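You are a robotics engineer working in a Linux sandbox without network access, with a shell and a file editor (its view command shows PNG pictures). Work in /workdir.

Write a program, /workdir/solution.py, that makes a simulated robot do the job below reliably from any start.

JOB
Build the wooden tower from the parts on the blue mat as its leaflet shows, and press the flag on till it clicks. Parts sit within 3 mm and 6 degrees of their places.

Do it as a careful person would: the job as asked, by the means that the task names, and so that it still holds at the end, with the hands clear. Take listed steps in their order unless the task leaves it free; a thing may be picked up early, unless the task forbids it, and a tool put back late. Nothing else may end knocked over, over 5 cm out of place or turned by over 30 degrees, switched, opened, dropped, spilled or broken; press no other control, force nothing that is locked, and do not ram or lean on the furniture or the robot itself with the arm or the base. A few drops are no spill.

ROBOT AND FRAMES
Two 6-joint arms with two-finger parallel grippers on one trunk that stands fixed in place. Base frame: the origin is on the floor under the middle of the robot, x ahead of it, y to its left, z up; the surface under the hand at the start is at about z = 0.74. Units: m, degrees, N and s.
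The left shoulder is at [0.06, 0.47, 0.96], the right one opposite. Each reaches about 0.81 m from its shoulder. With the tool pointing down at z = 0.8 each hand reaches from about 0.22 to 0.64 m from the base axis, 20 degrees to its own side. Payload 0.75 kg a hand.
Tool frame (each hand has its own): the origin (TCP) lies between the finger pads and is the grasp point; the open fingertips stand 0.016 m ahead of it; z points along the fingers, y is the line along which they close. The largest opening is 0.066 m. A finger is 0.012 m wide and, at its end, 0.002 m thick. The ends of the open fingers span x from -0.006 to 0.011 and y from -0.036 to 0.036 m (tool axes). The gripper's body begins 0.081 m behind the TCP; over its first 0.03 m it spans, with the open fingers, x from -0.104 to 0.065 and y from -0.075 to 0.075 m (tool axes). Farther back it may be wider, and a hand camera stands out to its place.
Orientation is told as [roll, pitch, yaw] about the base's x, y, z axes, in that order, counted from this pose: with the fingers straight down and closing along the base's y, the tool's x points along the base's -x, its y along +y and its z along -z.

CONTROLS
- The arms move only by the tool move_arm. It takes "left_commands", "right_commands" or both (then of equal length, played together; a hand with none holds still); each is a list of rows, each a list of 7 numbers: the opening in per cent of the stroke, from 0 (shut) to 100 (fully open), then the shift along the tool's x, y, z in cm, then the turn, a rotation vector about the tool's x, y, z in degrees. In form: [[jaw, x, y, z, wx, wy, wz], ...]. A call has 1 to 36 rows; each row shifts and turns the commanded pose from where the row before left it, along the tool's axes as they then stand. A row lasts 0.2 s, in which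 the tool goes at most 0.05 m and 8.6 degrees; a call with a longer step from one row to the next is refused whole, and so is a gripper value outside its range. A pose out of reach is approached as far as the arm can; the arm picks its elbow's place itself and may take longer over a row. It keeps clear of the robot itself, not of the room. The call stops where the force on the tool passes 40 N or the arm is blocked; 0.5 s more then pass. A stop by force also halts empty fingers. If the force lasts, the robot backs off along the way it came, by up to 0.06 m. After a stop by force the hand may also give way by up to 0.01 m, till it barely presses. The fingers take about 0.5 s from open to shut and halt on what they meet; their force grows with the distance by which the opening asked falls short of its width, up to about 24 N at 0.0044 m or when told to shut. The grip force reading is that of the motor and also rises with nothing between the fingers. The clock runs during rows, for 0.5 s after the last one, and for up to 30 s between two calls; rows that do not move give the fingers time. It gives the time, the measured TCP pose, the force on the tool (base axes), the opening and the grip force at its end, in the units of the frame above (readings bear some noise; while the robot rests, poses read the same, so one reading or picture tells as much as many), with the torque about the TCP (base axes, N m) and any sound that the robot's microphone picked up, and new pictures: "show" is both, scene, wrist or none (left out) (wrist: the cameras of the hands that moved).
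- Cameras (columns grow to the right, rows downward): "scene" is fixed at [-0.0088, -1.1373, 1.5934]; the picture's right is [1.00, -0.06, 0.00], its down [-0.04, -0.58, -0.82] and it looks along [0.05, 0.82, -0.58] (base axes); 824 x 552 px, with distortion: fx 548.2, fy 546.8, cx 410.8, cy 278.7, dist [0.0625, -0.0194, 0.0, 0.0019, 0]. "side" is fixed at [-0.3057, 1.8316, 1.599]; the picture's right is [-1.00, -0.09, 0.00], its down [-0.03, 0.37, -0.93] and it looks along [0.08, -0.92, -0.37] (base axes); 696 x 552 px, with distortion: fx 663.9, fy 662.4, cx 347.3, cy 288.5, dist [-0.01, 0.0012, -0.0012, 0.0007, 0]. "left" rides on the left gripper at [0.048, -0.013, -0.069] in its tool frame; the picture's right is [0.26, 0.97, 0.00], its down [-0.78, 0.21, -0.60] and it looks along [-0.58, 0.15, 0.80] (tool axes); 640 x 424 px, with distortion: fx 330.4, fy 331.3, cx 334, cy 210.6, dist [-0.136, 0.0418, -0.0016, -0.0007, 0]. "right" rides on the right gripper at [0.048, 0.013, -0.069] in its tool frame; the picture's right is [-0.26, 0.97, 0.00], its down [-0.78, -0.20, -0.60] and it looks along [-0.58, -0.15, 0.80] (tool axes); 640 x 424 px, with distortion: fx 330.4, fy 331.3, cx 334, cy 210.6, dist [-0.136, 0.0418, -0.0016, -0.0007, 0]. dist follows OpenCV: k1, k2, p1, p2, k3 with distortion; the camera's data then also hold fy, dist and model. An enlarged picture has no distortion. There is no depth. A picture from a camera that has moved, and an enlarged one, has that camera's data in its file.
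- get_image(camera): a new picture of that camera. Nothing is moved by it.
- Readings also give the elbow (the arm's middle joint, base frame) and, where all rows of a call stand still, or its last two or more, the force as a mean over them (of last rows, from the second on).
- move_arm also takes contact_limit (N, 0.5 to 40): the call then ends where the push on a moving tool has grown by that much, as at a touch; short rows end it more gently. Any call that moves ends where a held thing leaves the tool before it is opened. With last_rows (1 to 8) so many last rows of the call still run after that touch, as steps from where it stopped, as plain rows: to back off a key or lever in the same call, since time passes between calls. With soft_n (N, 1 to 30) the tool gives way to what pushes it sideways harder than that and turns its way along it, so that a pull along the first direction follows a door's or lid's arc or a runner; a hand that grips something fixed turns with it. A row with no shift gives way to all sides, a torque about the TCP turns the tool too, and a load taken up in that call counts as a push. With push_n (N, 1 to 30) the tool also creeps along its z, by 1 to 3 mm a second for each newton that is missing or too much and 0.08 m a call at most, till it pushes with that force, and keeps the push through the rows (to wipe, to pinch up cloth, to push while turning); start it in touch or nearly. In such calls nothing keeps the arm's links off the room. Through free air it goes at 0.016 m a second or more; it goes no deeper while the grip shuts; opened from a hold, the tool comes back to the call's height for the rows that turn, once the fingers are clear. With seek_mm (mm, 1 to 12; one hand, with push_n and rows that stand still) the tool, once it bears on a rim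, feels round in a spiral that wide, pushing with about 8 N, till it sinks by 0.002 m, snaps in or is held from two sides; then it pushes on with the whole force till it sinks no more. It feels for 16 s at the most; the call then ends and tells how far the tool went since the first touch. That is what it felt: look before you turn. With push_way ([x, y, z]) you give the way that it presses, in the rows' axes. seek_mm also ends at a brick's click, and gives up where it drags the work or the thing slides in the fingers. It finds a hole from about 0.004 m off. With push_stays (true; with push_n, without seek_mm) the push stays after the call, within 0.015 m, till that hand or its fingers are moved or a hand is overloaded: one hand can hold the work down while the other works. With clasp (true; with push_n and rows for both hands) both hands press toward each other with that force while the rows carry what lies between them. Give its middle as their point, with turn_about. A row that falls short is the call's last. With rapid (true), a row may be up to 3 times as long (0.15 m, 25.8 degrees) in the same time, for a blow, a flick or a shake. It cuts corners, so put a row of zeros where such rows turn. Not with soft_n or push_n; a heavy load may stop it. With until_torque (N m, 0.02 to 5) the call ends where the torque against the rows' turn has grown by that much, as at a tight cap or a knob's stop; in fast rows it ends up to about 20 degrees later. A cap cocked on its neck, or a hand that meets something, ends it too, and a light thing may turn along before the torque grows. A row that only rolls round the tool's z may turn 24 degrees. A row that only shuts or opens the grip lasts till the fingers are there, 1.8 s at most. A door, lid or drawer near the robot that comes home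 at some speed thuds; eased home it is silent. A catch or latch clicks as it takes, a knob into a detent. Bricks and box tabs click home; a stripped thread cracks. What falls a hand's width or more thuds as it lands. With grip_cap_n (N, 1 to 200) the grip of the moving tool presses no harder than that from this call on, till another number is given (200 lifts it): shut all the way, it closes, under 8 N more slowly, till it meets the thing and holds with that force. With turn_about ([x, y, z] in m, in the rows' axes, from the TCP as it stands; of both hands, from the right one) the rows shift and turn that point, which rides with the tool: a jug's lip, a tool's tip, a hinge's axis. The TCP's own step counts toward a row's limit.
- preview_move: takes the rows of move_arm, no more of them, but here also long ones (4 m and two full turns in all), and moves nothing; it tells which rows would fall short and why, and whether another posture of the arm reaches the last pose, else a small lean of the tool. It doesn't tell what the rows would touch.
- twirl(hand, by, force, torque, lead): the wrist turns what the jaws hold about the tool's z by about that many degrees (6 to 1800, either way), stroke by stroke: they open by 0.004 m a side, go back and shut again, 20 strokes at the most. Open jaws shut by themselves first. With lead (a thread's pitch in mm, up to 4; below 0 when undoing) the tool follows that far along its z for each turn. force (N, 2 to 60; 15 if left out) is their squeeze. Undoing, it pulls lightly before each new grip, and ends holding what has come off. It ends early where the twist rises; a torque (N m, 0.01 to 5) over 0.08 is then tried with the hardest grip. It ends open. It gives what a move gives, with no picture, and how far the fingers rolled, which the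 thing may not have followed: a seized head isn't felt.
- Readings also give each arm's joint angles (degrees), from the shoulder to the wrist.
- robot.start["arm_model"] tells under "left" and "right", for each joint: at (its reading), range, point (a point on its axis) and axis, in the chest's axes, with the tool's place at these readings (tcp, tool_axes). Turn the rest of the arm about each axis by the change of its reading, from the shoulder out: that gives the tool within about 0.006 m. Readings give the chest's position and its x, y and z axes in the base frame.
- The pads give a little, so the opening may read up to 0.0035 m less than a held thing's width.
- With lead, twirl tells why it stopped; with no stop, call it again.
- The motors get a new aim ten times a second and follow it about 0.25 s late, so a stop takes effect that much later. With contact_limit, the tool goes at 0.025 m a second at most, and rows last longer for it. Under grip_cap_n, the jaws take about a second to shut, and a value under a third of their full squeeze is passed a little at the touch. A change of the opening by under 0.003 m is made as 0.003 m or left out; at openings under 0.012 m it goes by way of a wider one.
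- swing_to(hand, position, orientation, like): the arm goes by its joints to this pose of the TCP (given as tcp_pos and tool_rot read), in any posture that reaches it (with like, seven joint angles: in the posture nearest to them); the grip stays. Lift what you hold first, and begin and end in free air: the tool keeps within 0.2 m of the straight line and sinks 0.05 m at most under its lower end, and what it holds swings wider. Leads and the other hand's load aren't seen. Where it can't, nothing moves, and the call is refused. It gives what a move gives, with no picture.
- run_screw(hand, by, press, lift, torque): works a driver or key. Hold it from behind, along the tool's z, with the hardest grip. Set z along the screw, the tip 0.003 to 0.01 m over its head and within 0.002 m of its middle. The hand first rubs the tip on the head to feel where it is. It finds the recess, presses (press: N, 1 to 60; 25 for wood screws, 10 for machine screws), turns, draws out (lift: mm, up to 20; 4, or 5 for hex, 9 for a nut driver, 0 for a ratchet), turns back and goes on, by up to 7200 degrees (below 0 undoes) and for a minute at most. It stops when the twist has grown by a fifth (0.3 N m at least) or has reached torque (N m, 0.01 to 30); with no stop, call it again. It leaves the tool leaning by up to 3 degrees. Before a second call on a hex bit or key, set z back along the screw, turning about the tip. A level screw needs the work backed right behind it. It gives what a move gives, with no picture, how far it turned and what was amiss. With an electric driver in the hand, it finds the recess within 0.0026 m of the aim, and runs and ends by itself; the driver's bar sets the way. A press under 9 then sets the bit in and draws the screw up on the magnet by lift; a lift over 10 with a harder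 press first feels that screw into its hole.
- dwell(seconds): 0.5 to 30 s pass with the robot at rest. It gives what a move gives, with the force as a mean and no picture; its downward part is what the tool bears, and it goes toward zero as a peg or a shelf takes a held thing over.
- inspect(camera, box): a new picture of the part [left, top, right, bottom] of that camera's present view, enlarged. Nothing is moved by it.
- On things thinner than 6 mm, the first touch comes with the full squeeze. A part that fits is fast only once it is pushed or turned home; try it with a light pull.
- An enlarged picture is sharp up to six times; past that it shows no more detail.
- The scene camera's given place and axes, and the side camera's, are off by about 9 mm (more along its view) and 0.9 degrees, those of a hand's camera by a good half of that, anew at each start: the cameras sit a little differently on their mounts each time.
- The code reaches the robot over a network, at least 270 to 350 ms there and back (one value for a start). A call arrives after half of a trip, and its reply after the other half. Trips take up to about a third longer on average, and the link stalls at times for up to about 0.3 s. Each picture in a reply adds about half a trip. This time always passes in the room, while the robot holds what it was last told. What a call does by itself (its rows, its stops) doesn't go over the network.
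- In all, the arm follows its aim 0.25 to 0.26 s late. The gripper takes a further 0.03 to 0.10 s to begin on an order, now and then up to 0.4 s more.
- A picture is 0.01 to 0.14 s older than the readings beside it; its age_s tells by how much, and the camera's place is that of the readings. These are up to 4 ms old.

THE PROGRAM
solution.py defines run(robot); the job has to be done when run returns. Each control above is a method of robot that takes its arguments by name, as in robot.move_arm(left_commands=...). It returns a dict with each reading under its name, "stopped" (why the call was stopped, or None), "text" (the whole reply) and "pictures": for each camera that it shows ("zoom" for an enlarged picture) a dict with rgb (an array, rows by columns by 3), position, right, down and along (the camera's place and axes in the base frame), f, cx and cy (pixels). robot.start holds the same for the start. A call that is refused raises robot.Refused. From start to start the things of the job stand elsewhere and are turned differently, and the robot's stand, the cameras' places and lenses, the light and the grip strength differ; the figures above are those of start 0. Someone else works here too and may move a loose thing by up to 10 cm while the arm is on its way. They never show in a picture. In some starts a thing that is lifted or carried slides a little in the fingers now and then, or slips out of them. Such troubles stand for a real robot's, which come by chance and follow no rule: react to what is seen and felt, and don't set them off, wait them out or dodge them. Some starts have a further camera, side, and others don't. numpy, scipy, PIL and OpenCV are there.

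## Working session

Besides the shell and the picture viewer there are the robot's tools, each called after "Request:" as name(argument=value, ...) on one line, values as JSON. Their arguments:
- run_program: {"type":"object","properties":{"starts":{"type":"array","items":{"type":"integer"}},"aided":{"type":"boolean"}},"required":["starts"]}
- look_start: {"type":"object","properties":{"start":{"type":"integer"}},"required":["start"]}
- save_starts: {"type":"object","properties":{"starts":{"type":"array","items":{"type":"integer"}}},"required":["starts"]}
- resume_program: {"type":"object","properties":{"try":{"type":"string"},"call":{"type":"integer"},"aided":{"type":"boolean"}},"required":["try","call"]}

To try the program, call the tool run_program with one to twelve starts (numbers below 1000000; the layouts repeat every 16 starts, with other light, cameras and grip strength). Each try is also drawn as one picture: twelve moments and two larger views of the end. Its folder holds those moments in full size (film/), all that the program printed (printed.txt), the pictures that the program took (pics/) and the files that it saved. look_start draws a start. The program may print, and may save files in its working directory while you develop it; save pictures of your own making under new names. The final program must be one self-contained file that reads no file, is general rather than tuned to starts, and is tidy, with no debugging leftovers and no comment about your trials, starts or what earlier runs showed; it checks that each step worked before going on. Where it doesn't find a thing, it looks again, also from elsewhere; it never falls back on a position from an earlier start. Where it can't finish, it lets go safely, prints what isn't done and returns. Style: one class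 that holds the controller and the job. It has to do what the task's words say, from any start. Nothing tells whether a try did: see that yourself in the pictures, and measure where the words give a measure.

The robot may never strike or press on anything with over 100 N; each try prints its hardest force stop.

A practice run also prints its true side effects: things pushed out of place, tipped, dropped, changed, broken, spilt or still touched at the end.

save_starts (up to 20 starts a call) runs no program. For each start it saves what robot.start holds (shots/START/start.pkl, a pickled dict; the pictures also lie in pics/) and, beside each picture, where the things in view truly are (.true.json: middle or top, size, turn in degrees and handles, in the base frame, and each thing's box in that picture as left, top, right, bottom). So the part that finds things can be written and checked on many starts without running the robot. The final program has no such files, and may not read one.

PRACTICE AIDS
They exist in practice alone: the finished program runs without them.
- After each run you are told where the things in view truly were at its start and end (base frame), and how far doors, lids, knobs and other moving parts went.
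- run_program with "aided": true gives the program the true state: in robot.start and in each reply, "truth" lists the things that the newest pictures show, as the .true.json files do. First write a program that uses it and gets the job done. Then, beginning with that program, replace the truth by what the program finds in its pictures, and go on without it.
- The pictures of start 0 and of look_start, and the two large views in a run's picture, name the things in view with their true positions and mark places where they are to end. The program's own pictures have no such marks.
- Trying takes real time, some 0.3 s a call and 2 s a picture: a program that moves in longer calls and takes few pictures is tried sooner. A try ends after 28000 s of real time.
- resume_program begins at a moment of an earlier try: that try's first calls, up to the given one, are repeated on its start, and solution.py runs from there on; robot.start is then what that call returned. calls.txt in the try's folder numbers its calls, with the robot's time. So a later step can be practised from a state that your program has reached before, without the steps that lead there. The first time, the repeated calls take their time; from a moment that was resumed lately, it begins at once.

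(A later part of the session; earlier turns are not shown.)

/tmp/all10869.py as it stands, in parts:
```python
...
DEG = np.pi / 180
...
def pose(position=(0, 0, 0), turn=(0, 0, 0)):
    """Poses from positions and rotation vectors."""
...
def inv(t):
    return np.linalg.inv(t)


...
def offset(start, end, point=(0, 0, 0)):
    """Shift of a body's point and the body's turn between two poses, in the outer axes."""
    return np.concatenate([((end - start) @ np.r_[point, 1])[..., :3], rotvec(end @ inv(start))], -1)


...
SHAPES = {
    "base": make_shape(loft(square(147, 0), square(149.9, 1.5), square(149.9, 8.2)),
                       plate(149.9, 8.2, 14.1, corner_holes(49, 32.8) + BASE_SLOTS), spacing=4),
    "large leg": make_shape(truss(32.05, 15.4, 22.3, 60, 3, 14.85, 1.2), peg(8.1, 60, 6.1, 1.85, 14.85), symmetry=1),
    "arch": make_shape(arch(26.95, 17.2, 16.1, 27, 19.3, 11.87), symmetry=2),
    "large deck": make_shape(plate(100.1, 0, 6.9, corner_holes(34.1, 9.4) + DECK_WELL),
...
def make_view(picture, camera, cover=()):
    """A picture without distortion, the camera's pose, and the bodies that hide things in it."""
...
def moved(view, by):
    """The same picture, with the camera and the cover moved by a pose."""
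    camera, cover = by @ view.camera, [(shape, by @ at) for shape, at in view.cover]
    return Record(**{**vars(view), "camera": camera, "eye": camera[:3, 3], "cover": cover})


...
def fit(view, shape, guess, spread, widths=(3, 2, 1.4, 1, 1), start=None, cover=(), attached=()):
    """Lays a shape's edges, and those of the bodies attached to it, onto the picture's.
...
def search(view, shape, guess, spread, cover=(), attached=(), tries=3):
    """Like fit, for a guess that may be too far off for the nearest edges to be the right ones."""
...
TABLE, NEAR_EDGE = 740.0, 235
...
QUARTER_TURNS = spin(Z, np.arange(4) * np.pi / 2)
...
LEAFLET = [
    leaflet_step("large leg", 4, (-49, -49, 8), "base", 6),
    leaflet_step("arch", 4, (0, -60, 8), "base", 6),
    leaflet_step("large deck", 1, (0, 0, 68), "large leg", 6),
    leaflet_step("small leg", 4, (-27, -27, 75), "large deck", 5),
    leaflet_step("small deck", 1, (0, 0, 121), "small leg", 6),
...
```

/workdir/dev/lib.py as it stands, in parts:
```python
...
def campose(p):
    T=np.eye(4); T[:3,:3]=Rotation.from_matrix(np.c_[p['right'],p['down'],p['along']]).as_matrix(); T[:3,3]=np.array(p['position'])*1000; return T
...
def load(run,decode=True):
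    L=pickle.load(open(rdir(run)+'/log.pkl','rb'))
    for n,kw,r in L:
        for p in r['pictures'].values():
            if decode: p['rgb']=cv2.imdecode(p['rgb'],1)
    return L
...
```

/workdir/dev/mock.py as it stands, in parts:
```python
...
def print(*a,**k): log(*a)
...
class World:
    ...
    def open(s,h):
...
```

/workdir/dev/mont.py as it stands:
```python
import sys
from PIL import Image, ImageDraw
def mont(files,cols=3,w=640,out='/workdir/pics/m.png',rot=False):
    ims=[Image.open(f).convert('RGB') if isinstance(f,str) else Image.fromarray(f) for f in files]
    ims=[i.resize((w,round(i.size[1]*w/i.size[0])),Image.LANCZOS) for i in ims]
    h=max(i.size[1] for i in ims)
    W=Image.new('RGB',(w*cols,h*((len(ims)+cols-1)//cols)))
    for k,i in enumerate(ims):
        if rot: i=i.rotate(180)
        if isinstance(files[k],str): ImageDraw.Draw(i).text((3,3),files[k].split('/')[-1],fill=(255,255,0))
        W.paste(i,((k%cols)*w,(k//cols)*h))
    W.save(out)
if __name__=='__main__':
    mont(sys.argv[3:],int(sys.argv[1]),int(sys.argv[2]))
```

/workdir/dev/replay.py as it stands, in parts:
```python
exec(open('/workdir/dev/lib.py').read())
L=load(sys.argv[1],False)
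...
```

Request:
run_program(starts=[76,77,78,79,80,81,82,83,84,85,86,87], aided=false)

```text
start 76: the program ran to its end; ended at 1768 s after 697 calls; force stops 0; side effects: none; picture: runs/027_start76/film.png
truly, at the start (base frame, m): tower base middle [0.585, 0.086, 0.747], turned -90.0 degrees; large tower leg middle [0.612, 0.201, 0.773], turned -84.0 degrees; large tower leg middle [0.637, 0.268, 0.773], turned 5.0 degrees; large tower leg middle [0.485, 0.22, 0.773], turned -109.0 degrees; large tower leg middle [0.568, 0.331, 0.773], turned -178.0 degrees; tower arch middle [0.584, 0.408, 0.762], turned 28.0 degrees; tower arch middle [0.655, 0.434, 0.762], turned 103.0 degrees; tower arch middle [0.404, 0.229, 0.762], turned -31.0 degrees; tower arch middle [0.331, 0.372, 0.762], turned 64.0 degrees; large tower deck middle [0.557, -0.112, 0.746], turned -122.0 degrees; small tower leg middle [0.348, 0.482, 0.766], turned 44.0 degrees; small tower leg middle [0.424, 0.319, 0.766], turned 62.0 degrees; small tower leg middle [0.328, 0.216, 0.766], turned 65.0 degrees; small tower leg middle [0.443, 0.142, 0.766], turned -17.0 degrees; small tower deck middle [0.412, 0.068, 0.746], turned 68.0 degrees; wide tower shaft middle [0.491, -0.217, 0.765], turned 92.0 degrees
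truly, at the end (base frame, m): tower base middle [0.36, 0.058, 0.747], turned -89.0 degrees; large tower leg middle [0.405, 0.015, 0.781], turned -89.0 degrees; large tower leg middle [0.404, 0.103, 0.781], turned 1.0 degrees; large tower leg middle [0.316, 0.102, 0.781], turned 91.0 degrees; large tower leg middle [0.317, 0.014, 0.781], turned -179.0 degrees; tower arch middle [0.301, 0.058, 0.769], turned -90.0 degrees; tower arch middle [0.361, -0.001, 0.769], turned -179.0 degrees; tower arch middle [0.36, 0.118, 0.769], turned -180.0 degrees; tower arch middle [0.42, 0.059, 0.769], turned 90.0 degrees; large tower deck middle [0.361, 0.058, 0.814], turned -89.0 degrees; small tower leg middle [0.337, 0.082, 0.841], turned 90.0 degrees; small tower leg middle [0.385, 0.034, 0.841], turned -90.0 degrees; small tower leg middle [0.338, 0.034, 0.841], turned -179.0 degrees; small tower leg middle [0.385, 0.083, 0.841], turned 1.0 degrees; small tower deck middle [0.361, 0.058, 0.867], turned -89.0 degrees; wide tower shaft middle [0.361, 0.058, 0.893], turned 91.0 degrees
The tower is built and the flag has clicked home.

start 77: the program ran to its end; ended at 1876 s after 784 calls; force stops 0; side effects: none; picture: runs/027_start77/film.png
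truly, at the start (base frame, m): tower base middle [0.564, -0.006, 0.747], turned -84.0 degrees; large tower leg middle [0.622, 0.144, 0.773], turned -91.0 degrees; large tower leg middle [0.583, 0.249, 0.773], turned -5.0 degrees; large tower leg middle [0.461, 0.147, 0.773], turned -92.0 degrees; large tower leg middle [0.477, 0.234, 0.773], turned 152.0 degrees; tower arch middle [0.386, 0.035, 0.762], turned -94.0 degrees; tower arch middle [0.295, 0.202, 0.762], turned 170.0 degrees; tower arch middle [0.559, -0.119, 0.762], turned 11.0 degrees; tower arch middle [0.313, 0.321, 0.762], turned 166.0 degrees; large tower deck middle [0.589, -0.231, 0.746], turned 8.0 degrees; small tower leg middle [0.302, 0.039, 0.766], turned -131.0 degrees; small tower leg middle [0.347, -0.016, 0.766], turned -167.0 degrees; small tower leg middle [0.374, 0.133, 0.766], turned 156.0 degrees; small tower leg middle [0.28, -0.047, 0.766], turned -124.0 degrees; small tower deck middle [0.455, -0.199, 0.746], turned -110.0 degrees; wide tower shaft middle [0.35, -0.109, 0.765], turned -174.0 degrees
truly, at the end (base frame, m): tower base middle [0.355, 0.018, 0.747], turned -91.0 degrees; large tower leg middle [0.399, -0.026, 0.781], turned -91.0 degrees; large tower leg middle [0.4, 0.062, 0.781], turned -1.0 degrees; large tower leg middle [0.31, -0.025, 0.781], turned 179.0 degrees; large tower leg middle [0.312, 0.063, 0.781], turned 89.0 degrees; tower arch middle [0.356, 0.078, 0.769], turned 0.0 degrees; tower arch middle [0.295, 0.019, 0.769], turned 89.0 degrees; tower arch middle [0.354, -0.041, 0.769], turned -1.0 degrees; tower arch middle [0.415, 0.017, 0.769], turned -91.0 degrees; large tower deck middle [0.355, 0.019, 0.814], turned 89.0 degrees; small tower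 leg middle [0.379, 0.043, 0.841], turned -1.0 degrees; small tower leg middle [0.331, -0.005, 0.841], turned 180.0 degrees; small tower leg middle [0.331, 0.044, 0.841], turned 90.0 degrees; small tower leg middle [0.379, -0.005, 0.841], turned -91.0 degrees; small tower deck middle [0.356, 0.019, 0.867], turned 0.0 degrees; wide tower shaft middle [0.356, 0.02, 0.893], turned 180.0 degrees
Setback: the fingers have missed the dome
Setback: the fingers have missed the dome
Setback: the fingers have missed the dome
The tower is built and the flag has clicked home.

start 78: the program ran to its end; ended at 1760 s after 674 calls; force stops 0; side effects: none; picture: runs/027_start78/film.png
truly, at the start (base frame, m): tower base middle [0.587, -0.015, 0.747], turned -87.0 degrees; large tower leg middle [0.662, 0.142, 0.773], turned -85.0 degrees; large tower leg middle [0.612, 0.235, 0.773], turned -4.0 degrees; large tower leg middle [0.507, 0.114, 0.773], turned -84.0 degrees; large tower leg middle [0.518, 0.186, 0.773], turned 165.0 degrees; tower arch middle [0.289, 0.184, 0.762], turned -97.0 degrees; tower arch middle [0.441, 0.241, 0.762], turned -83.0 degrees; tower arch middle [0.455, 0.131, 0.762], turned -74.0 degrees; tower arch middle [0.443, -0.099, 0.762], turned -105.0 degrees; large tower deck middle [0.619, -0.196, 0.746], turned 173.0 degrees; small tower leg middle [0.355, 0.253, 0.766], turned 138.0 degrees; small tower leg middle [0.357, 0.183, 0.766], turned -24.0 degrees; small tower leg middle [0.381, 0.052, 0.766], turned 84.0 degrees; small tower leg middle [0.453, 0.016, 0.766], turned 171.0 degrees; small tower deck middle [0.504, -0.234, 0.746], turned 163.0 degrees; wide tower shaft middle [0.338, -0.13, 0.765], turned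 -122.0 degrees
truly, at the end (base frame, m): tower base middle [0.356, 0.0, 0.747], turned -91.0 degrees; large tower leg middle [0.314, 0.045, 0.781], turned 90.0 degrees; large tower leg middle [0.402, 0.043, 0.781], turned -1.0 degrees; large tower leg middle [0.4, -0.045, 0.781], turned -91.0 degrees; large tower leg middle [0.312, -0.043, 0.781], turned 179.0 degrees; tower arch middle [0.297, 0.001, 0.769], turned -91.0 degrees; tower arch middle [0.357, 0.06, 0.769], turned 179.0 degrees; tower arch middle [0.416, -0.001, 0.769], turned -91.0 degrees; tower arch middle [0.355, -0.06, 0.769], turned 178.0 degrees; large tower deck middle [0.357, 0.0, 0.814], turned 179.0 degrees; small tower leg middle [0.334, 0.025, 0.841], turned 89.0 degrees; small tower leg middle [0.333, -0.023, 0.841], turned 179.0 degrees; small tower leg middle [0.381, -0.024, 0.841], turned -91.0 degrees; small tower leg middle [0.382, 0.024, 0.841], turned -1.0 degrees; small tower deck middle [0.358, 0.001, 0.867], turned 179.0 degrees; wide tower shaft middle [0.358, 0.001, 0.893], turned 179.0 degrees
Setback: the large leg is not where it was
The tower is built and the flag has clicked home.

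start 79: the program ran to its end; ended at 1831 s after 718 calls; force stops 0; side effects: none; picture: runs/027_start79/film.png
truly, at the start (base frame, m): tower base middle [0.549, -0.047, 0.747], turned -86.0 degrees; large tower leg middle [0.596, 0.077, 0.773], turned -86.0 degrees; large tower leg middle [0.656, 0.079, 0.773], turned -2.0 degrees; large tower leg middle [0.477, 0.108, 0.773], turned -82.0 degrees; large tower leg middle [0.613, 0.164, 0.773], turned 177.0 degrees; tower arch middle [0.309, -0.06, 0.762], turned -107.0 degrees; tower arch middle [0.663, -0.101, 0.762], turned 103.0 degrees; tower arch middle [0.389, 0.191, 0.762], turned -53.0 degrees; tower arch middle [0.544, 0.135, 0.762], turned 96.0 degrees; large tower deck middle [0.614, -0.238, 0.746], turned 75.0 degrees; small tower leg middle [0.484, 0.223, 0.766], turned -77.0 degrees; small tower leg middle [0.313, 0.126, 0.766], turned -10.0 degrees; small tower leg middle [0.428, -0.118, 0.766], turned 45.0 degrees; small tower leg middle [0.376, -0.069, 0.766], turned 74.0 degrees; small tower deck middle [0.439, -0.219, 0.746], turned -88.0 degrees; wide tower shaft middle [0.4, 0.061, 0.765], turned -75.0 degrees
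truly, at the end (base frame, m): tower base middle [0.362, -0.005, 0.747], turned -92.0 degrees; large tower leg middle [0.405, -0.05, 0.781], turned -92.0 degrees; large tower leg middle [0.407, 0.038, 0.781], turned -2.0 degrees; large tower leg middle [0.317, -0.048, 0.781], turned 178.0 degrees; large tower leg middle [0.32, 0.041, 0.781], turned 88.0 degrees; tower arch middle [0.36, -0.065, 0.769], turned -2.0 degrees; tower arch middle [0.422, -0.007, 0.769], turned -92.0 degrees; tower arch middle [0.364, 0.055, 0.769], turned 178.0 degrees; tower arch middle [0.302, -0.003, 0.769], turned 89.0 degrees; large tower deck middle [0.363, -0.005, 0.814], turned 88.0 degrees; small tower leg middle [0.338, -0.028, 0.841], turned 178.0 degrees; small tower leg middle [0.386, -0.03, 0.841], turned -92.0 degrees; small tower leg middle [0.388, 0.018, 0.841], turned -2.0 degrees; small tower leg middle [0.339, 0.02, 0.841], turned 89.0 degrees; small tower deck middle [0.363, -0.005, 0.867], turned 178.0 degrees; wide tower shaft middle [0.363, -0.006, 0.893], turned 178.0 degrees
The tower is built and the flag has clicked home.

start 80: the program ran to its end; ended at 1962 s after 760 calls; force stops 0; side effects: none; picture: runs/027_start80/film.png
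truly, at the start (base frame, m): tower base middle [0.533, -0.097, 0.747], turned -84.0 degrees; large tower leg middle [0.558, 0.03, 0.773], turned -66.0 degrees; large tower leg middle [0.601, 0.135, 0.773], turned -17.0 degrees; large tower leg middle [0.487, 0.033, 0.773], turned -90.0 degrees; large tower leg middle [0.518, 0.142, 0.773], turned 158.0 degrees; tower arch middle [0.374, -0.262, 0.762], turned 128.0 degrees; tower arch middle [0.307, 0.128, 0.762], turned -170.0 degrees; tower arch middle [0.458, 0.114, 0.762], turned -74.0 degrees; tower arch middle [0.282, 0.233, 0.762], turned 124.0 degrees; large tower deck middle [0.568, -0.262, 0.746], turned -88.0 degrees; small tower leg middle [0.299, 0.076, 0.766], turned -161.0 degrees; small tower leg middle [0.339, -0.179, 0.766], turned -114.0 degrees; small tower leg middle [0.4, 0.149, 0.766], turned 164.0 degrees; small tower leg middle [0.375, -0.037, 0.766], turned -93.0 degrees; small tower deck middle [0.36, -0.345, 0.746], turned 147.0 degrees; wide tower shaft middle [0.531, -0.361, 0.765], turned 96.0 degrees
truly, at the end (base frame, m): tower base middle [0.362, -0.007, 0.747], turned -91.0 degrees; large tower leg middle [0.406, -0.051, 0.781], turned -91.0 degrees; large tower leg middle [0.319, 0.038, 0.781], turned 89.0 degrees; large tower leg middle [0.407, 0.037, 0.781], turned -1.0 degrees; large tower leg middle [0.318, -0.05, 0.781], turned 179.0 degrees; tower arch middle [0.361, -0.067, 0.769], turned 0.0 degrees; tower arch middle [0.363, 0.053, 0.769], turned 0.0 degrees; tower arch middle [0.422, -0.008, 0.769], turned -91.0 degrees; tower arch middle [0.302, -0.006, 0.769], turned 89.0 degrees; large tower deck middle [0.363, -0.007, 0.814], turned -1.0 degrees; small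 tower leg middle [0.339, -0.031, 0.841], turned 179.0 degrees; small tower leg middle [0.339, 0.018, 0.841], turned 89.0 degrees; small tower leg middle [0.387, 0.017, 0.841], turned -1.0 degrees; small tower leg middle [0.387, -0.031, 0.841], turned -91.0 degrees; small tower deck middle [0.363, -0.006, 0.867], turned 90.0 degrees; wide tower shaft middle [0.364, -0.006, 0.893], turned -90.0 degrees
Setback: the large leg is not where it was
Setback: the wide shaft has slipped out
The tower is built and the flag has clicked home.

start 81: the program ran to its end; ended at 1678 s after 674 calls; force stops 0; side effects: none; picture: runs/027_start81/film.png
truly, at the start (base frame, m): tower base middle [0.559, -0.019, 0.747], turned -164.0 degrees; large tower leg middle [0.63, 0.134, 0.773], turned -94.0 degrees; large tower leg middle [0.564, 0.212, 0.773], turned 23.0 degrees; large tower leg middle [0.516, 0.128, 0.773], turned -88.0 degrees; large tower leg middle [0.497, 0.249, 0.773], turned -177.0 degrees; tower arch middle [0.653, 0.314, 0.762], turned 77.0 degrees; tower arch middle [0.588, 0.288, 0.762], turned -149.0 degrees; tower arch middle [0.429, -0.029, 0.762], turned -94.0 degrees; tower arch middle [0.412, 0.247, 0.762], turned 5.0 degrees; large tower deck middle [0.586, -0.209, 0.746], turned -173.0 degrees; small tower leg middle [0.333, 0.216, 0.766], turned 100.0 degrees; small tower leg middle [0.301, 0.172, 0.766], turned -174.0 degrees; small tower leg middle [0.36, -0.174, 0.766], turned -55.0 degrees; small tower leg middle [0.348, 0.108, 0.766], turned 115.0 degrees; small tower deck middle [0.461, -0.248, 0.746], turned 101.0 degrees; wide tower shaft middle [0.278, -0.221, 0.765], turned -100.0 degrees
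truly, at the end (base frame, m): tower base middle [0.359, -0.004, 0.747], turned 179.0 degrees; large tower leg middle [0.402, -0.049, 0.781], turned -91.0 degrees; large tower leg middle [0.404, 0.039, 0.781], turned -1.0 degrees; large tower leg middle [0.316, 0.041, 0.781], turned 89.0 degrees; large tower leg middle [0.314, -0.048, 0.781], turned 179.0 degrees; tower arch middle [0.419, -0.005, 0.769], turned 89.0 degrees; tower arch middle [0.299, -0.004, 0.769], turned -90.0 degrees; tower arch middle [0.358, -0.064, 0.769], turned 179.0 degrees; tower arch middle [0.36, 0.056, 0.769], turned 0.0 degrees; large tower deck middle [0.36, -0.004, 0.814], turned -91.0 degrees; small tower leg middle [0.335, -0.028, 0.841], turned 179.0 degrees; small tower leg middle [0.384, 0.02, 0.841], turned -1.0 degrees; small tower leg middle [0.336, 0.02, 0.841], turned 89.0 degrees; small tower leg middle [0.384, -0.028, 0.841], turned -91.0 degrees; small tower deck middle [0.36, -0.003, 0.867], turned -1.0 degrees; wide tower shaft middle [0.361, -0.003, 0.893], turned 179.0 degrees
The tower is built and the flag has clicked home.

start 82: the program ran to its end; ended at 1609 s after 631 calls; force stops 0; side effects: none; picture: runs/027_start82/film.png
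truly, at the start (base frame, m): tower base middle [0.501, 0.012, 0.747], turned -92.0 degrees; large tower leg middle [0.578, 0.145, 0.773], turned -104.0 degrees; large tower leg middle [0.59, 0.217, 0.773], turned -1.0 degrees; large tower leg middle [0.477, 0.151, 0.773], turned -84.0 degrees; large tower leg middle [0.389, 0.186, 0.773], turned -145.0 degrees; tower arch middle [0.383, -0.045, 0.762], turned -95.0 degrees; tower arch middle [0.39, 0.034, 0.762], turned -99.0 degrees; tower arch middle [0.305, 0.018, 0.762], turned -97.0 degrees; tower arch middle [0.323, 0.35, 0.762], turned 156.0 degrees; large tower deck middle [0.563, -0.212, 0.746], turned 101.0 degrees; small tower leg middle [0.303, 0.26, 0.766], turned 61.0 degrees; small tower leg middle [0.282, 0.088, 0.766], turned -16.0 degrees; small tower leg middle [0.36, 0.128, 0.766], turned 176.0 degrees; small tower leg middle [0.269, -0.055, 0.766], turned 59.0 degrees; small tower deck middle [0.441, -0.202, 0.746], turned -68.0 degrees; wide tower shaft middle [0.315, -0.12, 0.765], turned -29.0 degrees
truly, at the end (base frame, m): tower base middle [0.41, 0.024, 0.747], turned -88.0 degrees; large tower leg middle [0.456, -0.019, 0.781], turned -88.0 degrees; large tower leg middle [0.453, 0.069, 0.781], turned 2.0 degrees; large tower leg middle [0.368, -0.022, 0.781], turned -178.0 degrees; large tower leg middle [0.365, 0.066, 0.781], turned 92.0 degrees; tower arch middle [0.412, -0.036, 0.769], turned -178.0 degrees; tower arch middle [0.408, 0.084, 0.769], turned 2.0 degrees; tower arch middle [0.351, 0.022, 0.769], turned -88.0 degrees; tower arch middle [0.47, 0.026, 0.769], turned -88.0 degrees; large tower deck middle [0.411, 0.023, 0.814], turned -178.0 degrees; small tower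 leg middle [0.388, -0.001, 0.841], turned -178.0 degrees; small tower leg middle [0.386, 0.047, 0.841], turned 92.0 degrees; small tower leg middle [0.434, 0.049, 0.841], turned 2.0 degrees; small tower leg middle [0.436, 0.001, 0.841], turned -88.0 degrees; small tower deck middle [0.412, 0.024, 0.867], turned -88.0 degrees; wide tower shaft middle [0.412, 0.024, 0.893], turned -88.0 degrees
The tower is built and the flag has clicked home.

start 83: the program ran to its end; ended at 1967 s after 775 calls; force stops 0; side effects: none; picture: runs/027_start83/film.png
truly, at the start (base frame, m): tower base middle [0.483, -0.171, 0.747], turned -92.0 degrees; large tower leg middle [0.635, -0.125, 0.773], turned -121.0 degrees; large tower leg middle [0.608, 0.058, 0.773], turned -4.0 degrees; large tower leg middle [0.566, -0.039, 0.773], turned -57.0 degrees; large tower leg middle [0.541, 0.114, 0.773], turned 168.0 degrees; tower arch middle [0.496, -0.011, 0.762], turned -88.0 degrees; tower arch middle [0.442, 0.06, 0.762], turned -101.0 degrees; tower arch middle [0.359, 0.114, 0.762], turned -137.0 degrees; tower arch middle [0.349, 0.215, 0.762], turned 50.0 degrees; large tower deck middle [0.611, -0.381, 0.746], turned -49.0 degrees; small tower leg middle [0.42, 0.119, 0.766], turned 173.0 degrees; small tower leg middle [0.361, -0.033, 0.766], turned 131.0 degrees; small tower leg middle [0.426, -0.022, 0.766], turned 44.0 degrees; small tower leg middle [0.316, -0.14, 0.766], turned -95.0 degrees; small tower deck middle [0.457, -0.337, 0.746], turned -86.0 degrees; wide tower shaft middle [0.353, -0.205, 0.765], turned 91.0 degrees
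truly, at the end (base frame, m): tower base middle [0.354, -0.009, 0.747], turned -92.0 degrees; large tower leg middle [0.397, -0.054, 0.781], turned -92.0 degrees; large tower leg middle [0.312, 0.037, 0.781], turned 88.0 degrees; large tower leg middle [0.4, 0.034, 0.781], turned -2.0 degrees; large tower leg middle [0.309, -0.051, 0.781], turned 178.0 degrees; tower arch middle [0.352, -0.069, 0.769], turned 178.0 degrees; tower arch middle [0.414, -0.011, 0.769], turned -92.0 degrees; tower arch middle [0.356, 0.052, 0.769], turned -2.0 degrees; tower arch middle [0.294, -0.007, 0.769], turned 89.0 degrees; large tower deck middle [0.355, -0.008, 0.814], turned -2.0 degrees; small tower leg middle [0.379, -0.033, 0.841], turned -92.0 degrees; small tower leg middle [0.332, 0.017, 0.841], turned 88.0 degrees; small tower leg middle [0.38, 0.016, 0.841], turned -2.0 degrees; small tower leg middle [0.331, -0.031, 0.841], turned 178.0 degrees; small tower deck middle [0.356, -0.007, 0.867], turned -2.0 degrees; wide tower shaft middle [0.356, -0.007, 0.893], turned -92.0 degrees
Setback: the base is not where it was
The tower is built and the flag has clicked home.

start 84: the program ran to its end; ended at 1777 s after 716 calls; force stops 0; side effects: none; picture: runs/027_start84/film.png
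truly, at the start (base frame, m): tower base middle [0.55, 0.045, 0.747], turned -90.0 degrees; large tower leg middle [0.651, 0.18, 0.773], turned -79.0 degrees; large tower leg middle [0.622, 0.306, 0.773], turned -12.0 degrees; large tower leg middle [0.557, 0.19, 0.773], turned -91.0 degrees; large tower leg middle [0.525, 0.307, 0.773], turned -177.0 degrees; tower arch middle [0.351, 0.174, 0.762], turned -86.0 degrees; tower arch middle [0.39, 0.375, 0.762], turned 110.0 degrees; tower arch middle [0.754, 0.269, 0.762], turned -132.0 degrees; tower arch middle [0.46, 0.196, 0.762], turned -113.0 degrees; large tower deck middle [0.619, -0.168, 0.746], turned -68.0 degrees; small tower leg middle [0.384, 0.267, 0.766], turned -88.0 degrees; small tower leg middle [0.413, 0.164, 0.766], turned 174.0 degrees; small tower leg middle [0.432, 0.26, 0.766], turned 31.0 degrees; small tower leg middle [0.67, -0.069, 0.766], turned 10.0 degrees; small tower deck middle [0.484, -0.108, 0.746], turned 1.0 degrees; wide tower shaft middle [0.409, -0.157, 0.765], turned 52.0 degrees
truly, at the end (base frame, m): tower base middle [0.362, 0.048, 0.747], turned -87.0 degrees; large tower leg middle [0.408, 0.006, 0.781], turned -88.0 degrees; large tower leg middle [0.404, 0.094, 0.781], turned 3.0 degrees; large tower leg middle [0.316, 0.09, 0.781], turned 93.0 degrees; large tower leg middle [0.32, 0.002, 0.781], turned -177.0 degrees; tower arch middle [0.359, 0.108, 0.769], turned 3.0 degrees; tower arch middle [0.422, 0.051, 0.769], turned -87.0 degrees; tower arch middle [0.364, -0.012, 0.769], turned 2.0 degrees; tower arch middle [0.302, 0.046, 0.769], turned 93.0 degrees; large tower deck middle [0.362, 0.048, 0.814], turned -88.0 degrees; small tower leg middle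 [0.337, 0.072, 0.841], turned 92.0 degrees; small tower leg middle [0.34, 0.023, 0.841], turned -177.0 degrees; small tower leg middle [0.388, 0.026, 0.841], turned -88.0 degrees; small tower leg middle [0.385, 0.073, 0.841], turned 2.0 degrees; small tower deck middle [0.363, 0.049, 0.867], turned 92.0 degrees; wide tower shaft middle [0.363, 0.049, 0.893], turned -178.0 degrees
The tower is built and the flag has clicked home.

start 85: the program ran to its end; ended at 2204 s after 866 calls; force stops 0; side effects: none; picture: runs/027_start85/film.png
truly, at the start (base frame, m): tower base middle [0.545, -0.048, 0.747], turned -94.0 degrees; large tower leg middle [0.611, 0.089, 0.773], turned -87.0 degrees; large tower leg middle [0.633, 0.157, 0.773], turned 4.0 degrees; large tower leg middle [0.545, 0.097, 0.773], turned -75.0 degrees; large tower leg middle [0.553, 0.192, 0.773], turned 161.0 degrees; tower arch middle [0.349, 0.248, 0.762], turned -169.0 degrees; tower arch middle [0.362, 0.138, 0.762], turned -20.0 degrees; tower arch middle [0.452, 0.081, 0.762], turned 103.0 degrees; tower arch middle [0.323, 0.06, 0.762], turned 61.0 degrees; large tower deck middle [0.605, -0.223, 0.746], turned -93.0 degrees; small tower leg middle [0.396, -0.039, 0.766], turned 65.0 degrees; small tower leg middle [0.378, -0.276, 0.766], turned -118.0 degrees; small tower leg middle [0.366, 0.199, 0.766], turned 9.0 degrees; small tower leg middle [0.325, -0.082, 0.766], turned -132.0 degrees; small tower deck middle [0.407, -0.151, 0.746], turned -7.0 degrees; wide tower shaft middle [0.514, -0.341, 0.765], turned -118.0 degrees
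truly, at the end (base frame, m): tower base middle [0.361, 0.014, 0.747], turned -92.0 degrees; large tower leg middle [0.404, -0.031, 0.781], turned -92.0 degrees; large tower leg middle [0.318, 0.059, 0.781], turned 88.0 degrees; large tower leg middle [0.406, 0.057, 0.781], turned -2.0 degrees; large tower leg middle [0.316, -0.029, 0.781], turned 178.0 degrees; tower arch middle [0.301, 0.015, 0.769], turned 88.0 degrees; tower arch middle [0.363, 0.074, 0.769], turned 178.0 degrees; tower arch middle [0.359, -0.047, 0.769], turned 178.0 degrees; tower arch middle [0.421, 0.012, 0.769], turned -91.0 degrees; large tower deck middle [0.361, 0.014, 0.814], turned -91.0 degrees; small tower leg middle [0.385, -0.01, 0.841], turned -91.0 degrees; small tower leg middle [0.338, 0.039, 0.841], turned 89.0 degrees; small tower leg middle [0.337, -0.009, 0.841], turned 179.0 degrees; small tower leg middle [0.386, 0.038, 0.841], turned -1.0 degrees; small tower deck middle [0.362, 0.015, 0.867], turned 88.0 degrees; wide tower shaft middle [0.362, 0.015, 0.893], turned -92.0 degrees
Setback: the large leg has slipped out
Setback: the large leg cannot be seated as it is held
Setback: the large leg is not where it was
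Setback: the large leg cannot be seated as it is held
Setback: the middle shaft has slipped out
The tower is built and the flag has clicked home.

start 86: the program ran to its end; ended at 1798 s after 723 calls; force stops 0; side effects: none; picture: runs/027_start86/film.png
truly, at the start (base frame, m): tower base middle [0.55, -0.055, 0.747], turned -90.0 degrees; large tower leg middle [0.605, 0.091, 0.773], turned -84.0 degrees; large tower leg middle [0.713, 0.155, 0.773], turned -26.0 degrees; large tower leg middle [0.51, 0.094, 0.773], turned -84.0 degrees; large tower leg middle [0.504, 0.168, 0.773], turned -176.0 degrees; tower arch middle [0.316, -0.226, 0.762], turned -109.0 degrees; tower arch middle [0.33, -0.168, 0.762], turned 164.0 degrees; tower arch middle [0.381, 0.162, 0.762], turned 45.0 degrees; tower arch middle [0.354, 0.238, 0.762], turned -24.0 degrees; large tower deck middle [0.533, -0.274, 0.746], turned -93.0 degrees; small tower leg middle [0.6, 0.291, 0.766], turned 60.0 degrees; small tower leg middle [0.443, 0.196, 0.766], turned 110.0 degrees; small tower leg middle [0.416, -0.068, 0.766], turned 65.0 degrees; small tower leg middle [0.413, 0.012, 0.766], turned -119.0 degrees; small tower deck middle [0.422, -0.215, 0.746], turned 68.0 degrees; wide tower shaft middle [0.508, -0.365, 0.765], turned -62.0 degrees
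truly, at the end (base frame, m): tower base middle [0.359, -0.006, 0.747], turned -92.0 degrees; large tower leg middle [0.402, -0.052, 0.781], turned -92.0 degrees; large tower leg middle [0.316, 0.039, 0.781], turned 88.0 degrees; large tower leg middle [0.404, 0.037, 0.781], turned -2.0 degrees; large tower leg middle [0.314, -0.049, 0.781], turned 178.0 degrees; tower arch middle [0.299, -0.005, 0.769], turned -92.0 degrees; tower arch middle [0.357, -0.066, 0.769], turned 178.0 degrees; tower arch middle [0.361, 0.053, 0.769], turned 178.0 degrees; tower arch middle [0.419, -0.008, 0.769], turned -92.0 degrees; large tower deck middle [0.36, -0.006, 0.814], turned -2.0 degrees; small tower leg middle [0.337, 0.019, 0.841], turned 88.0 degrees; small tower leg middle [0.383, -0.031, 0.841], turned -92.0 degrees; small tower leg middle [0.385, 0.017, 0.841], turned -2.0 degrees; small tower leg middle [0.335, -0.029, 0.841], turned 179.0 degrees; small tower deck middle [0.36, -0.005, 0.867], turned -92.0 degrees; wide tower shaft middle [0.36, -0.005, 0.893], turned 178.0 degrees
Setback: the wide shaft has slipped out
The tower is built and the flag has clicked home.

start 87: the program ran to its end; ended at 1851 s after 757 calls; force stops 0; side effects: none; picture: runs/027_start87/film.png
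truly, at the start (base frame, m): tower base middle [0.597, 0.051, 0.747], turned 91.0 degrees; large tower leg middle [0.603, 0.189, 0.773], turned -82.0 degrees; large tower leg middle [0.667, 0.235, 0.773], turned -4.0 degrees; large tower leg middle [0.506, 0.195, 0.773], turned -70.0 degrees; large tower leg middle [0.528, 0.309, 0.773], turned -177.0 degrees; tower arch middle [0.497, 0.005, 0.762], turned -90.0 degrees; tower arch middle [0.379, 0.214, 0.762], turned 29.0 degrees; tower arch middle [0.308, 0.083, 0.762], turned 154.0 degrees; tower arch middle [0.386, 0.262, 0.762], turned -168.0 degrees; large tower deck middle [0.594, -0.142, 0.746], turned -97.0 degrees; small tower leg middle [0.324, 0.366, 0.766], turned -162.0 degrees; small tower leg middle [0.35, -0.009, 0.766], turned -96.0 degrees; small tower leg middle [0.437, 0.154, 0.766], turned 160.0 degrees; small tower leg middle [0.408, 0.104, 0.766], turned -91.0 degrees; small tower deck middle [0.326, -0.173, 0.746], turned -2.0 degrees; wide tower shaft middle [0.434, -0.119, 0.765], turned 135.0 degrees
truly, at the end (base frame, m): tower base middle [0.357, 0.018, 0.747], turned 91.0 degrees; large tower leg middle [0.402, -0.025, 0.781], turned -89.0 degrees; large tower leg middle [0.4, 0.063, 0.781], turned 1.0 degrees; large tower leg middle [0.314, -0.027, 0.781], turned -179.0 degrees; large tower leg middle [0.312, 0.061, 0.781], turned 91.0 degrees; tower arch middle [0.357, -0.042, 0.769], turned 1.0 degrees; tower arch middle [0.297, 0.017, 0.769], turned -88.0 degrees; tower arch middle [0.355, 0.079, 0.769], turned -179.0 degrees; tower arch middle [0.417, 0.019, 0.769], turned -89.0 degrees; large tower deck middle [0.357, 0.018, 0.814], turned -89.0 degrees; small tower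 leg middle [0.382, -0.006, 0.841], turned -89.0 degrees; small tower leg middle [0.381, 0.042, 0.841], turned 1.0 degrees; small tower leg middle [0.333, 0.041, 0.841], turned 91.0 degrees; small tower leg middle [0.334, -0.007, 0.841], turned -179.0 degrees; small tower deck middle [0.358, 0.018, 0.867], turned -89.0 degrees; wide tower shaft middle [0.358, 0.018, 0.893], turned -179.0 degrees
The tower is built and the flag has clicked home.
```

```bash
cd /workdir; ls runs/027_start76; ls runs/027_start76/film; ls runs/027_start76/pics | tail -14; tail -22 runs/027_start76/calls.txt | cut -c1-220; for d in runs/027_start*; do echo $d $(grep -ci "snap\|click" $d/calls.txt) $(grep -ci "thud\|crack" $d/calls.txt); done
```

```text
calls.txt
film
film.png
pics
printed.txt
solution.py
00_0s.png
01_58s.png
02_110s.png
03_185s.png
04_293s.png
05_413s.png
06_642s.png
07_843s.png
08_1045s.png
09_1289s.png
10_1510s.png
11_1768s.png
727_zoom.json
727_zoom.png
731_zoom.json
731_zoom.png
735_zoom.json
735_zoom.png
749_zoom.json
749_zoom.png
752_zoom.json
752_zoom.png
755_zoom.json
755_zoom.png
758_zoom.json
758_zoom.png
676 1704.2 s move_arm
677 1705.7 s move_arm
678 1707.2 s move_arm
679 1708.6 s move_arm
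680 1710.2 s move_arm
681 1711.6 s move_arm
682 1713.1 s move_arm
683 1714.6 s move_arm
684 1716.2 s move_arm
685 1718.3 s move_arm
686 1723.8 s move_arm
687 1724.2 s inspect
688 1731.2 s move_arm
689 1736.8 s move_arm
690 1737.1 s inspect
691 1745.0 s move_arm
692 1749.4 s move_arm
693 1749.7 s inspect
694 1755.3 s move_arm
695 1760.9 s move_arm
696 1761.3 s inspect
697 1768.0 s move_arm
runs/027_start76 0 0
runs/027_start77 0 0
runs/027_start78 0 0
runs/027_start79 0 0
runs/027_start80 0 0
runs/027_start81 0 0
runs/027_start82 0 0
runs/027_start83 0 0
runs/027_start84 0 0
runs/027_start85 0 0
runs/027_start86 0 0
runs/027_start87 0 0
```

View /workdir/runs/027_start85/film.png

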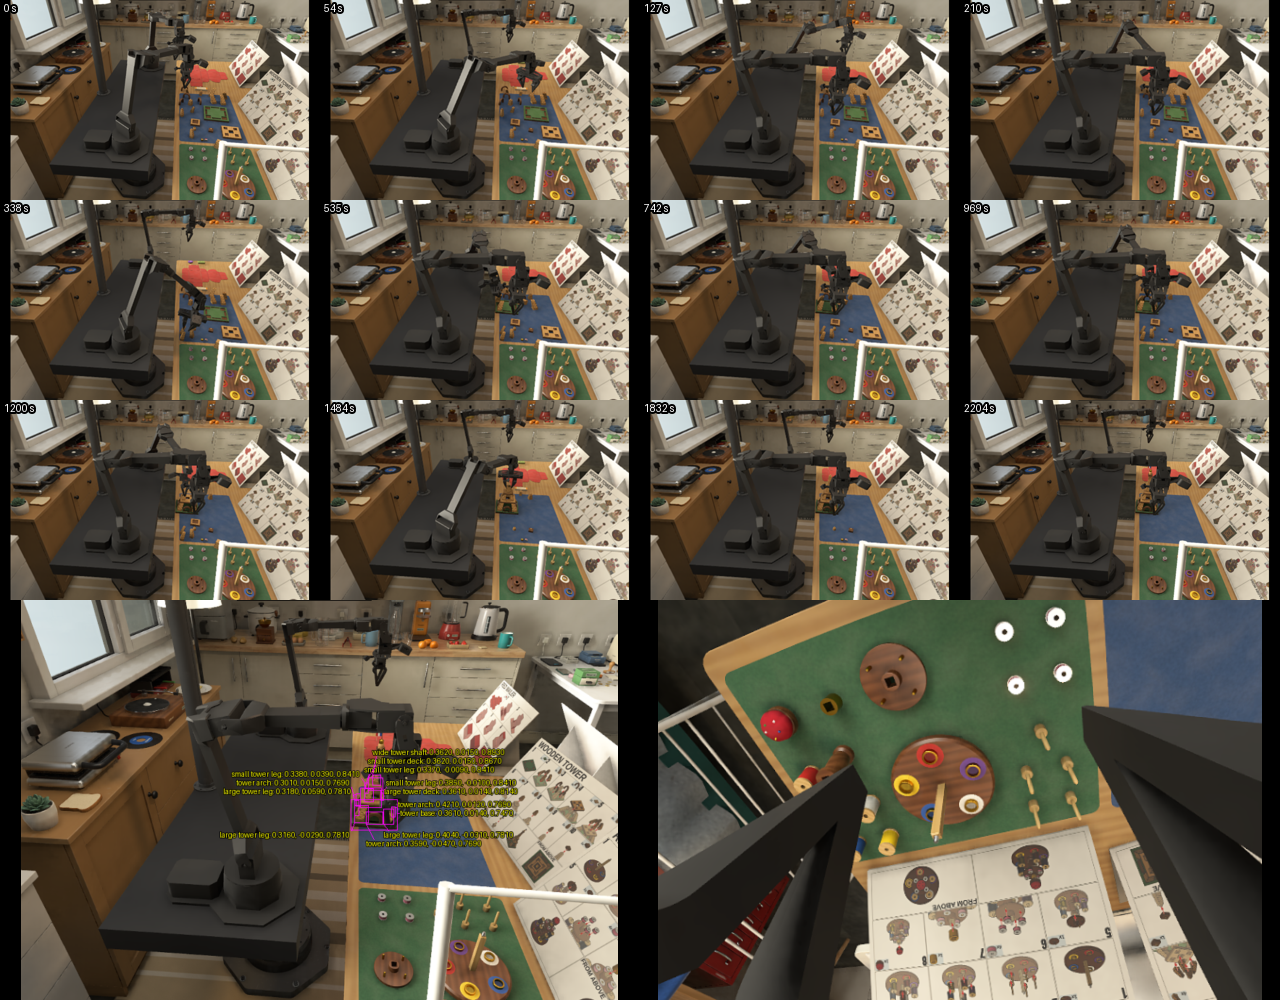

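```bash
cd /workdir; cat > dev/fin.py <<'EOF'
# fin.py RUN : last close-ups of the tower's top, and an independent measurement of the upper parts
exec(open('/workdir/dev/lib.py').read())
ims=[]
for d in sorted(glob.glob('/workdir/runs/%s_start*'%sys.argv[1])):
    fs=sorted(glob.glob(d+'/pics/*_zoom.png'),key=lambda f:int(os.path.basename(f).split('_')[0]))
    im=cv2.imread(fs[-int(sys.argv[2])])[...,::-1].copy(); h,w=im.shape[:2]; im=im[:,w//2-int(h*.33):w//2+int(h*.33)].copy()
    cv2.putText(im,d.split('start')[1],(5,30),0,1,(255,255,0),2); ims.append(im)
mont(ims,6,330)
print(im.shape)
EOF
python3 dev/fin.py 027 1; cat runs/027_start76/pics/758_zoom.json | head -c 600
```

```text
(422, 278, 3)
{"position": [0.2027, -0.0689, 1.1799], "right": [-0.4942, 0.8672, 0.0605], "down": [0.4532, 0.1975, 0.8693], "along": [0.7418, 0.4571, -0.4907], "f": 709.4, "cx": 316.9, "cy": 427.7, "age_s": 0.082}
```

View /workdir/pics/m.png

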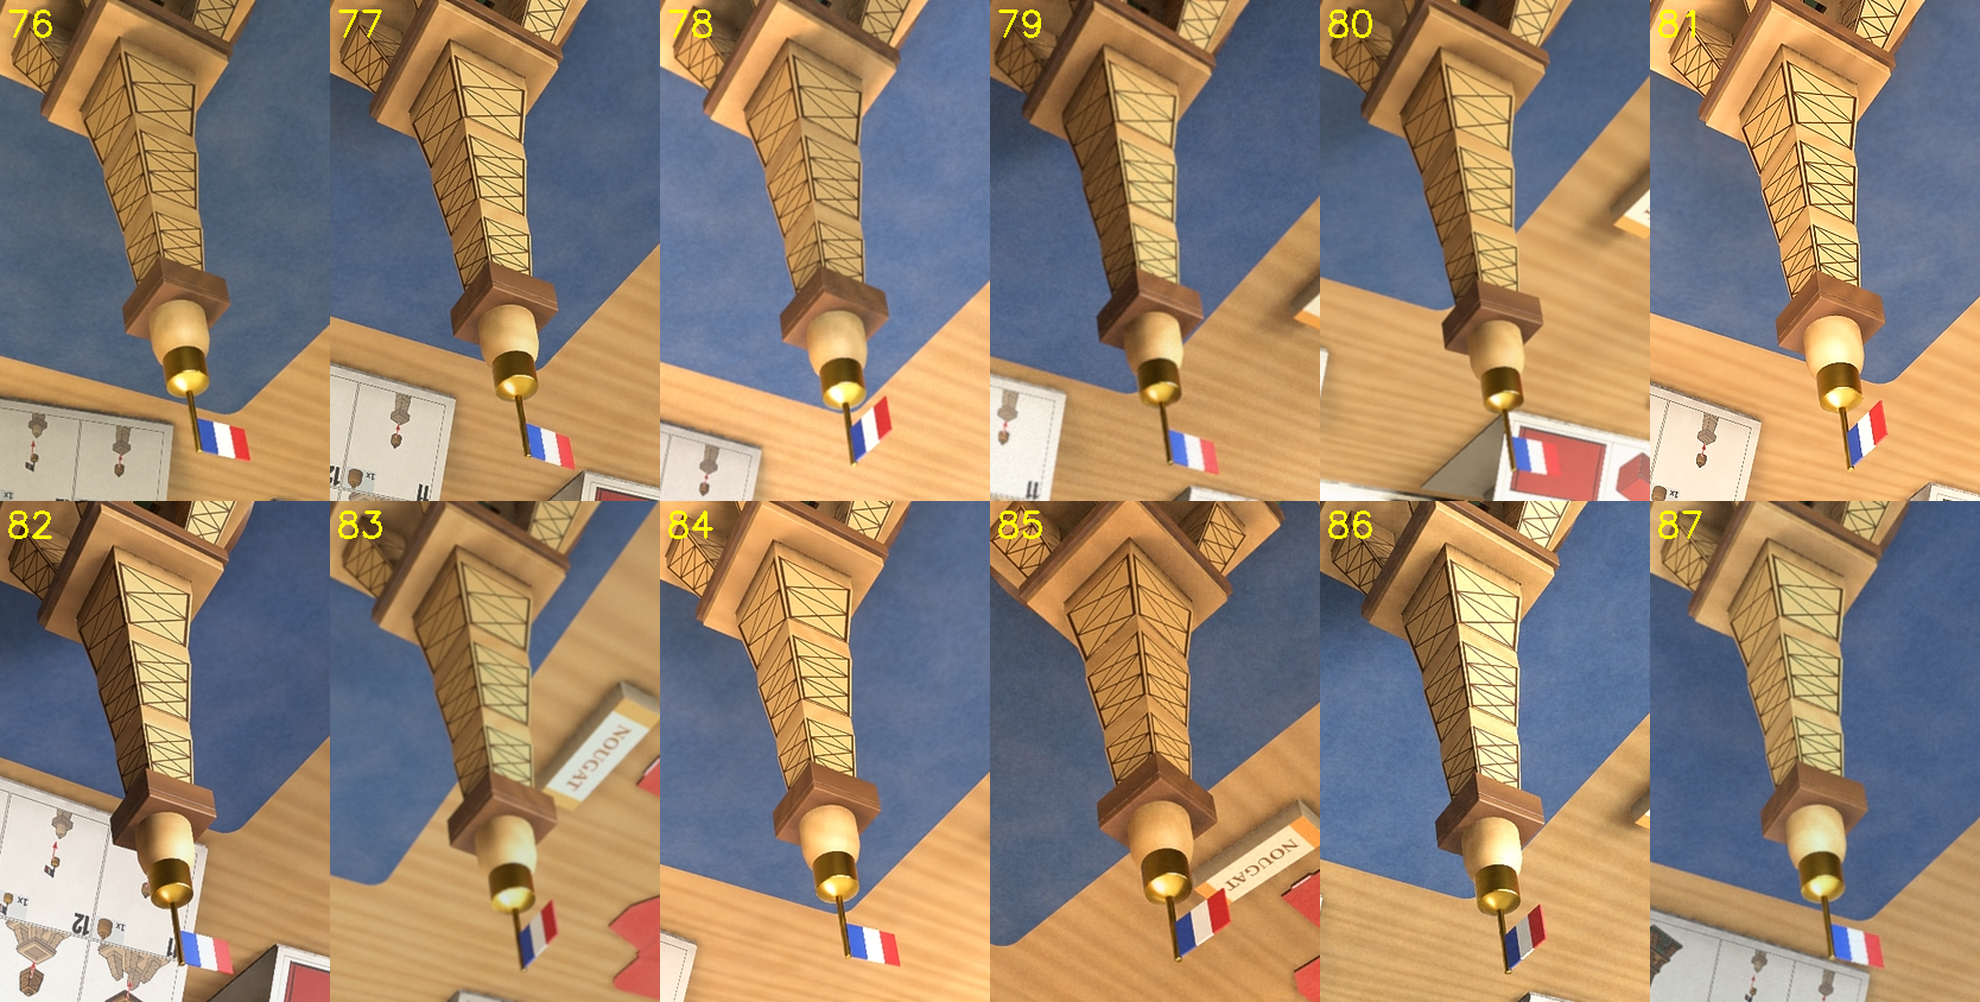

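```bash
cd /workdir; cat > dev/fin2.py <<'EOF'
exec(open('/workdir/dev/lib.py').read())
import re
BASE={76:(360,58,-89),77:(355,18,-91),78:(356,0,-91),79:(362,-5,-92),80:(362,-7,-91),81:(359,-4,179),82:(410,24,-88),83:(354,-9,-92),84:(362,48,-87),85:(361,14,-92),86:(359,-6,-92),87:(357,18,91)}
SEAT={s.name:s.seats[0] for s in LEAFLET}; UP=['middle shaft','narrow shaft','cabin','dome','flag']
ims=[]
for st in map(int,sys.argv[1:]):
    d='/workdir/runs/027_start%d'%st; x,y,a=BASE[st]; B=pose([x,y,TABLE],a*DEG*Z)
    fs=sorted(glob.glob(d+'/pics/*_zoom.png'),key=lambda f:int(os.path.basename(f).split('_')[0]))
    res={n:[] for n in UP}
    for f in fs[-2:]:
        p=json.load(open(f[:-3]+'json')); p['rgb']=cv2.imread(f)[...,::-1].copy(); v=make_view(p,campose(p))
        sh=SHAPES['wide shaft']; W=B@SEAT['wide shaft']; back=inv(SEAT['wide shaft'])
        low=[(SHAPES[s.name],back@t) for s in LEAFLET[2:5] for t in s.seats]; up=[(SHAPES[n],back@SEAT[n]) for n in UP[:4]]
        g=search(v,sh,W,[12,12,12,.03,.03,.03],attached=low[-1:]+up,tries=8); g=fit(v,sh,g.pose,[5,5,5,.05,.05,.05],(4,3,2,1.4,1,1),attached=low+up)
        g0=fit(v,sh,g.pose,[1,1,1,.003,.003,.01],attached=low,cover=[(s,g.pose@t) for s,t in up])   # frame from the parts whose true places are known
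        T=g0.pose@back; v=moved(v,inv(T)); im=None
        for n in UP:
            cov=[(SHAPES[m],SEAT[m]) for m in ['wide shaft']+UP if m!=n]
            rs=[(search(v,SHAPES[n],SEAT[n]@q,[2,2,2,.04,.04,.1] if n!='dome' else [1.5,1.5,1.5,.01,.01,.01],cov),q) for q in (QUARTER_TURNS if n=='flag' else QUARTER_TURNS[:1])]
            r,q=max(rs,key=lambda e:e[0].score); o=offset(SEAT[n]@q,r.pose,SHAPES[n].centre)
            res[n].append((np.linalg.norm(o[:3]),np.linalg.norm(o[3:])/DEG,r.score))
    print(st,' | '.join('%s %.1fmm %.1fdeg sc%.2f'%(n[:6],*np.max(res[n],0)[:2],np.min(res[n],0)[2]) for n in UP),flush=True)
EOF
seq 76 87 | PAR=1 OMP_NUM_THREADS=1 timeout 560 xargs -P 2 -n 6 python3 dev/fin2.py | sort
```

```text
76 middle 0.8mm 0.8deg sc0.81 | narrow 1.0mm 1.2deg sc0.75 | cabin 1.3mm 2.1deg sc0.79 | dome 1.1mm 0.2deg sc0.73 | flag 2.6mm 1.0deg sc0.77
77 middle 0.9mm 1.2deg sc0.82 | narrow 1.4mm 1.1deg sc0.78 | cabin 1.0mm 1.3deg sc0.80 | dome 1.4mm 0.2deg sc0.79 | flag 1.5mm 6.1deg sc0.76
78 middle 1.9mm 0.7deg sc0.75 | narrow 0.5mm 1.1deg sc0.69 | cabin 2.0mm 2.5deg sc0.80 | dome 0.8mm 0.1deg sc0.65 | flag 2.9mm 1.1deg sc0.71
79 middle 1.6mm 1.2deg sc0.73 | narrow 1.9mm 1.3deg sc0.70 | cabin 1.2mm 2.6deg sc0.77 | dome 1.5mm 0.2deg sc0.76 | flag 2.9mm 1.4deg sc0.72
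80 middle 0.9mm 1.9deg sc0.76 | narrow 1.4mm 1.2deg sc0.73 | cabin 1.1mm 3.0deg sc0.77 | dome 1.5mm 0.2deg sc0.72 | flag 2.3mm 1.8deg sc0.74
81 middle 0.7mm 1.0deg sc0.81 | narrow 1.5mm 1.0deg sc0.76 | cabin 0.8mm 1.8deg sc0.79 | dome 0.7mm 0.1deg sc0.64 | flag 2.8mm 2.2deg sc0.77
82 middle 2.2mm 1.2deg sc0.78 | narrow 2.0mm 1.2deg sc0.75 | cabin 0.9mm 2.1deg sc0.75 | dome 1.1mm 0.1deg sc0.75 | flag 2.5mm 2.0deg sc0.72
83 middle 1.7mm 0.9deg sc0.74 | narrow 0.7mm 1.4deg sc0.69 | cabin 1.4mm 1.8deg sc0.79 | dome 0.6mm 0.0deg sc0.67 | flag 3.0mm 4.8deg sc0.75
84 middle 0.4mm 0.6deg sc0.81 | narrow 1.0mm 1.3deg sc0.78 | cabin 1.1mm 1.8deg sc0.80 | dome 1.3mm 0.2deg sc0.81 | flag 2.2mm 1.3deg sc0.74
85 middle 1.1mm 0.5deg sc0.79 | narrow 0.6mm 0.7deg sc0.73 | cabin 1.6mm 2.1deg sc0.80 | dome 1.6mm 0.3deg sc0.71 | flag 3.1mm 2.4deg sc0.78
86 middle 0.8mm 1.0deg sc0.80 | narrow 1.2mm 1.6deg sc0.78 | cabin 1.8mm 1.9deg sc0.80 | dome 1.2mm 0.2deg sc0.75 | flag 2.7mm 1.2deg sc0.77
87 middle 0.7mm 1.1deg sc0.64 | narrow 1.3mm 1.7deg sc0.59 | cabin 1.2mm 2.1deg sc0.78 | dome 1.0mm 0.1deg sc0.69 | flag 2.2mm 0.8deg sc0.72
```

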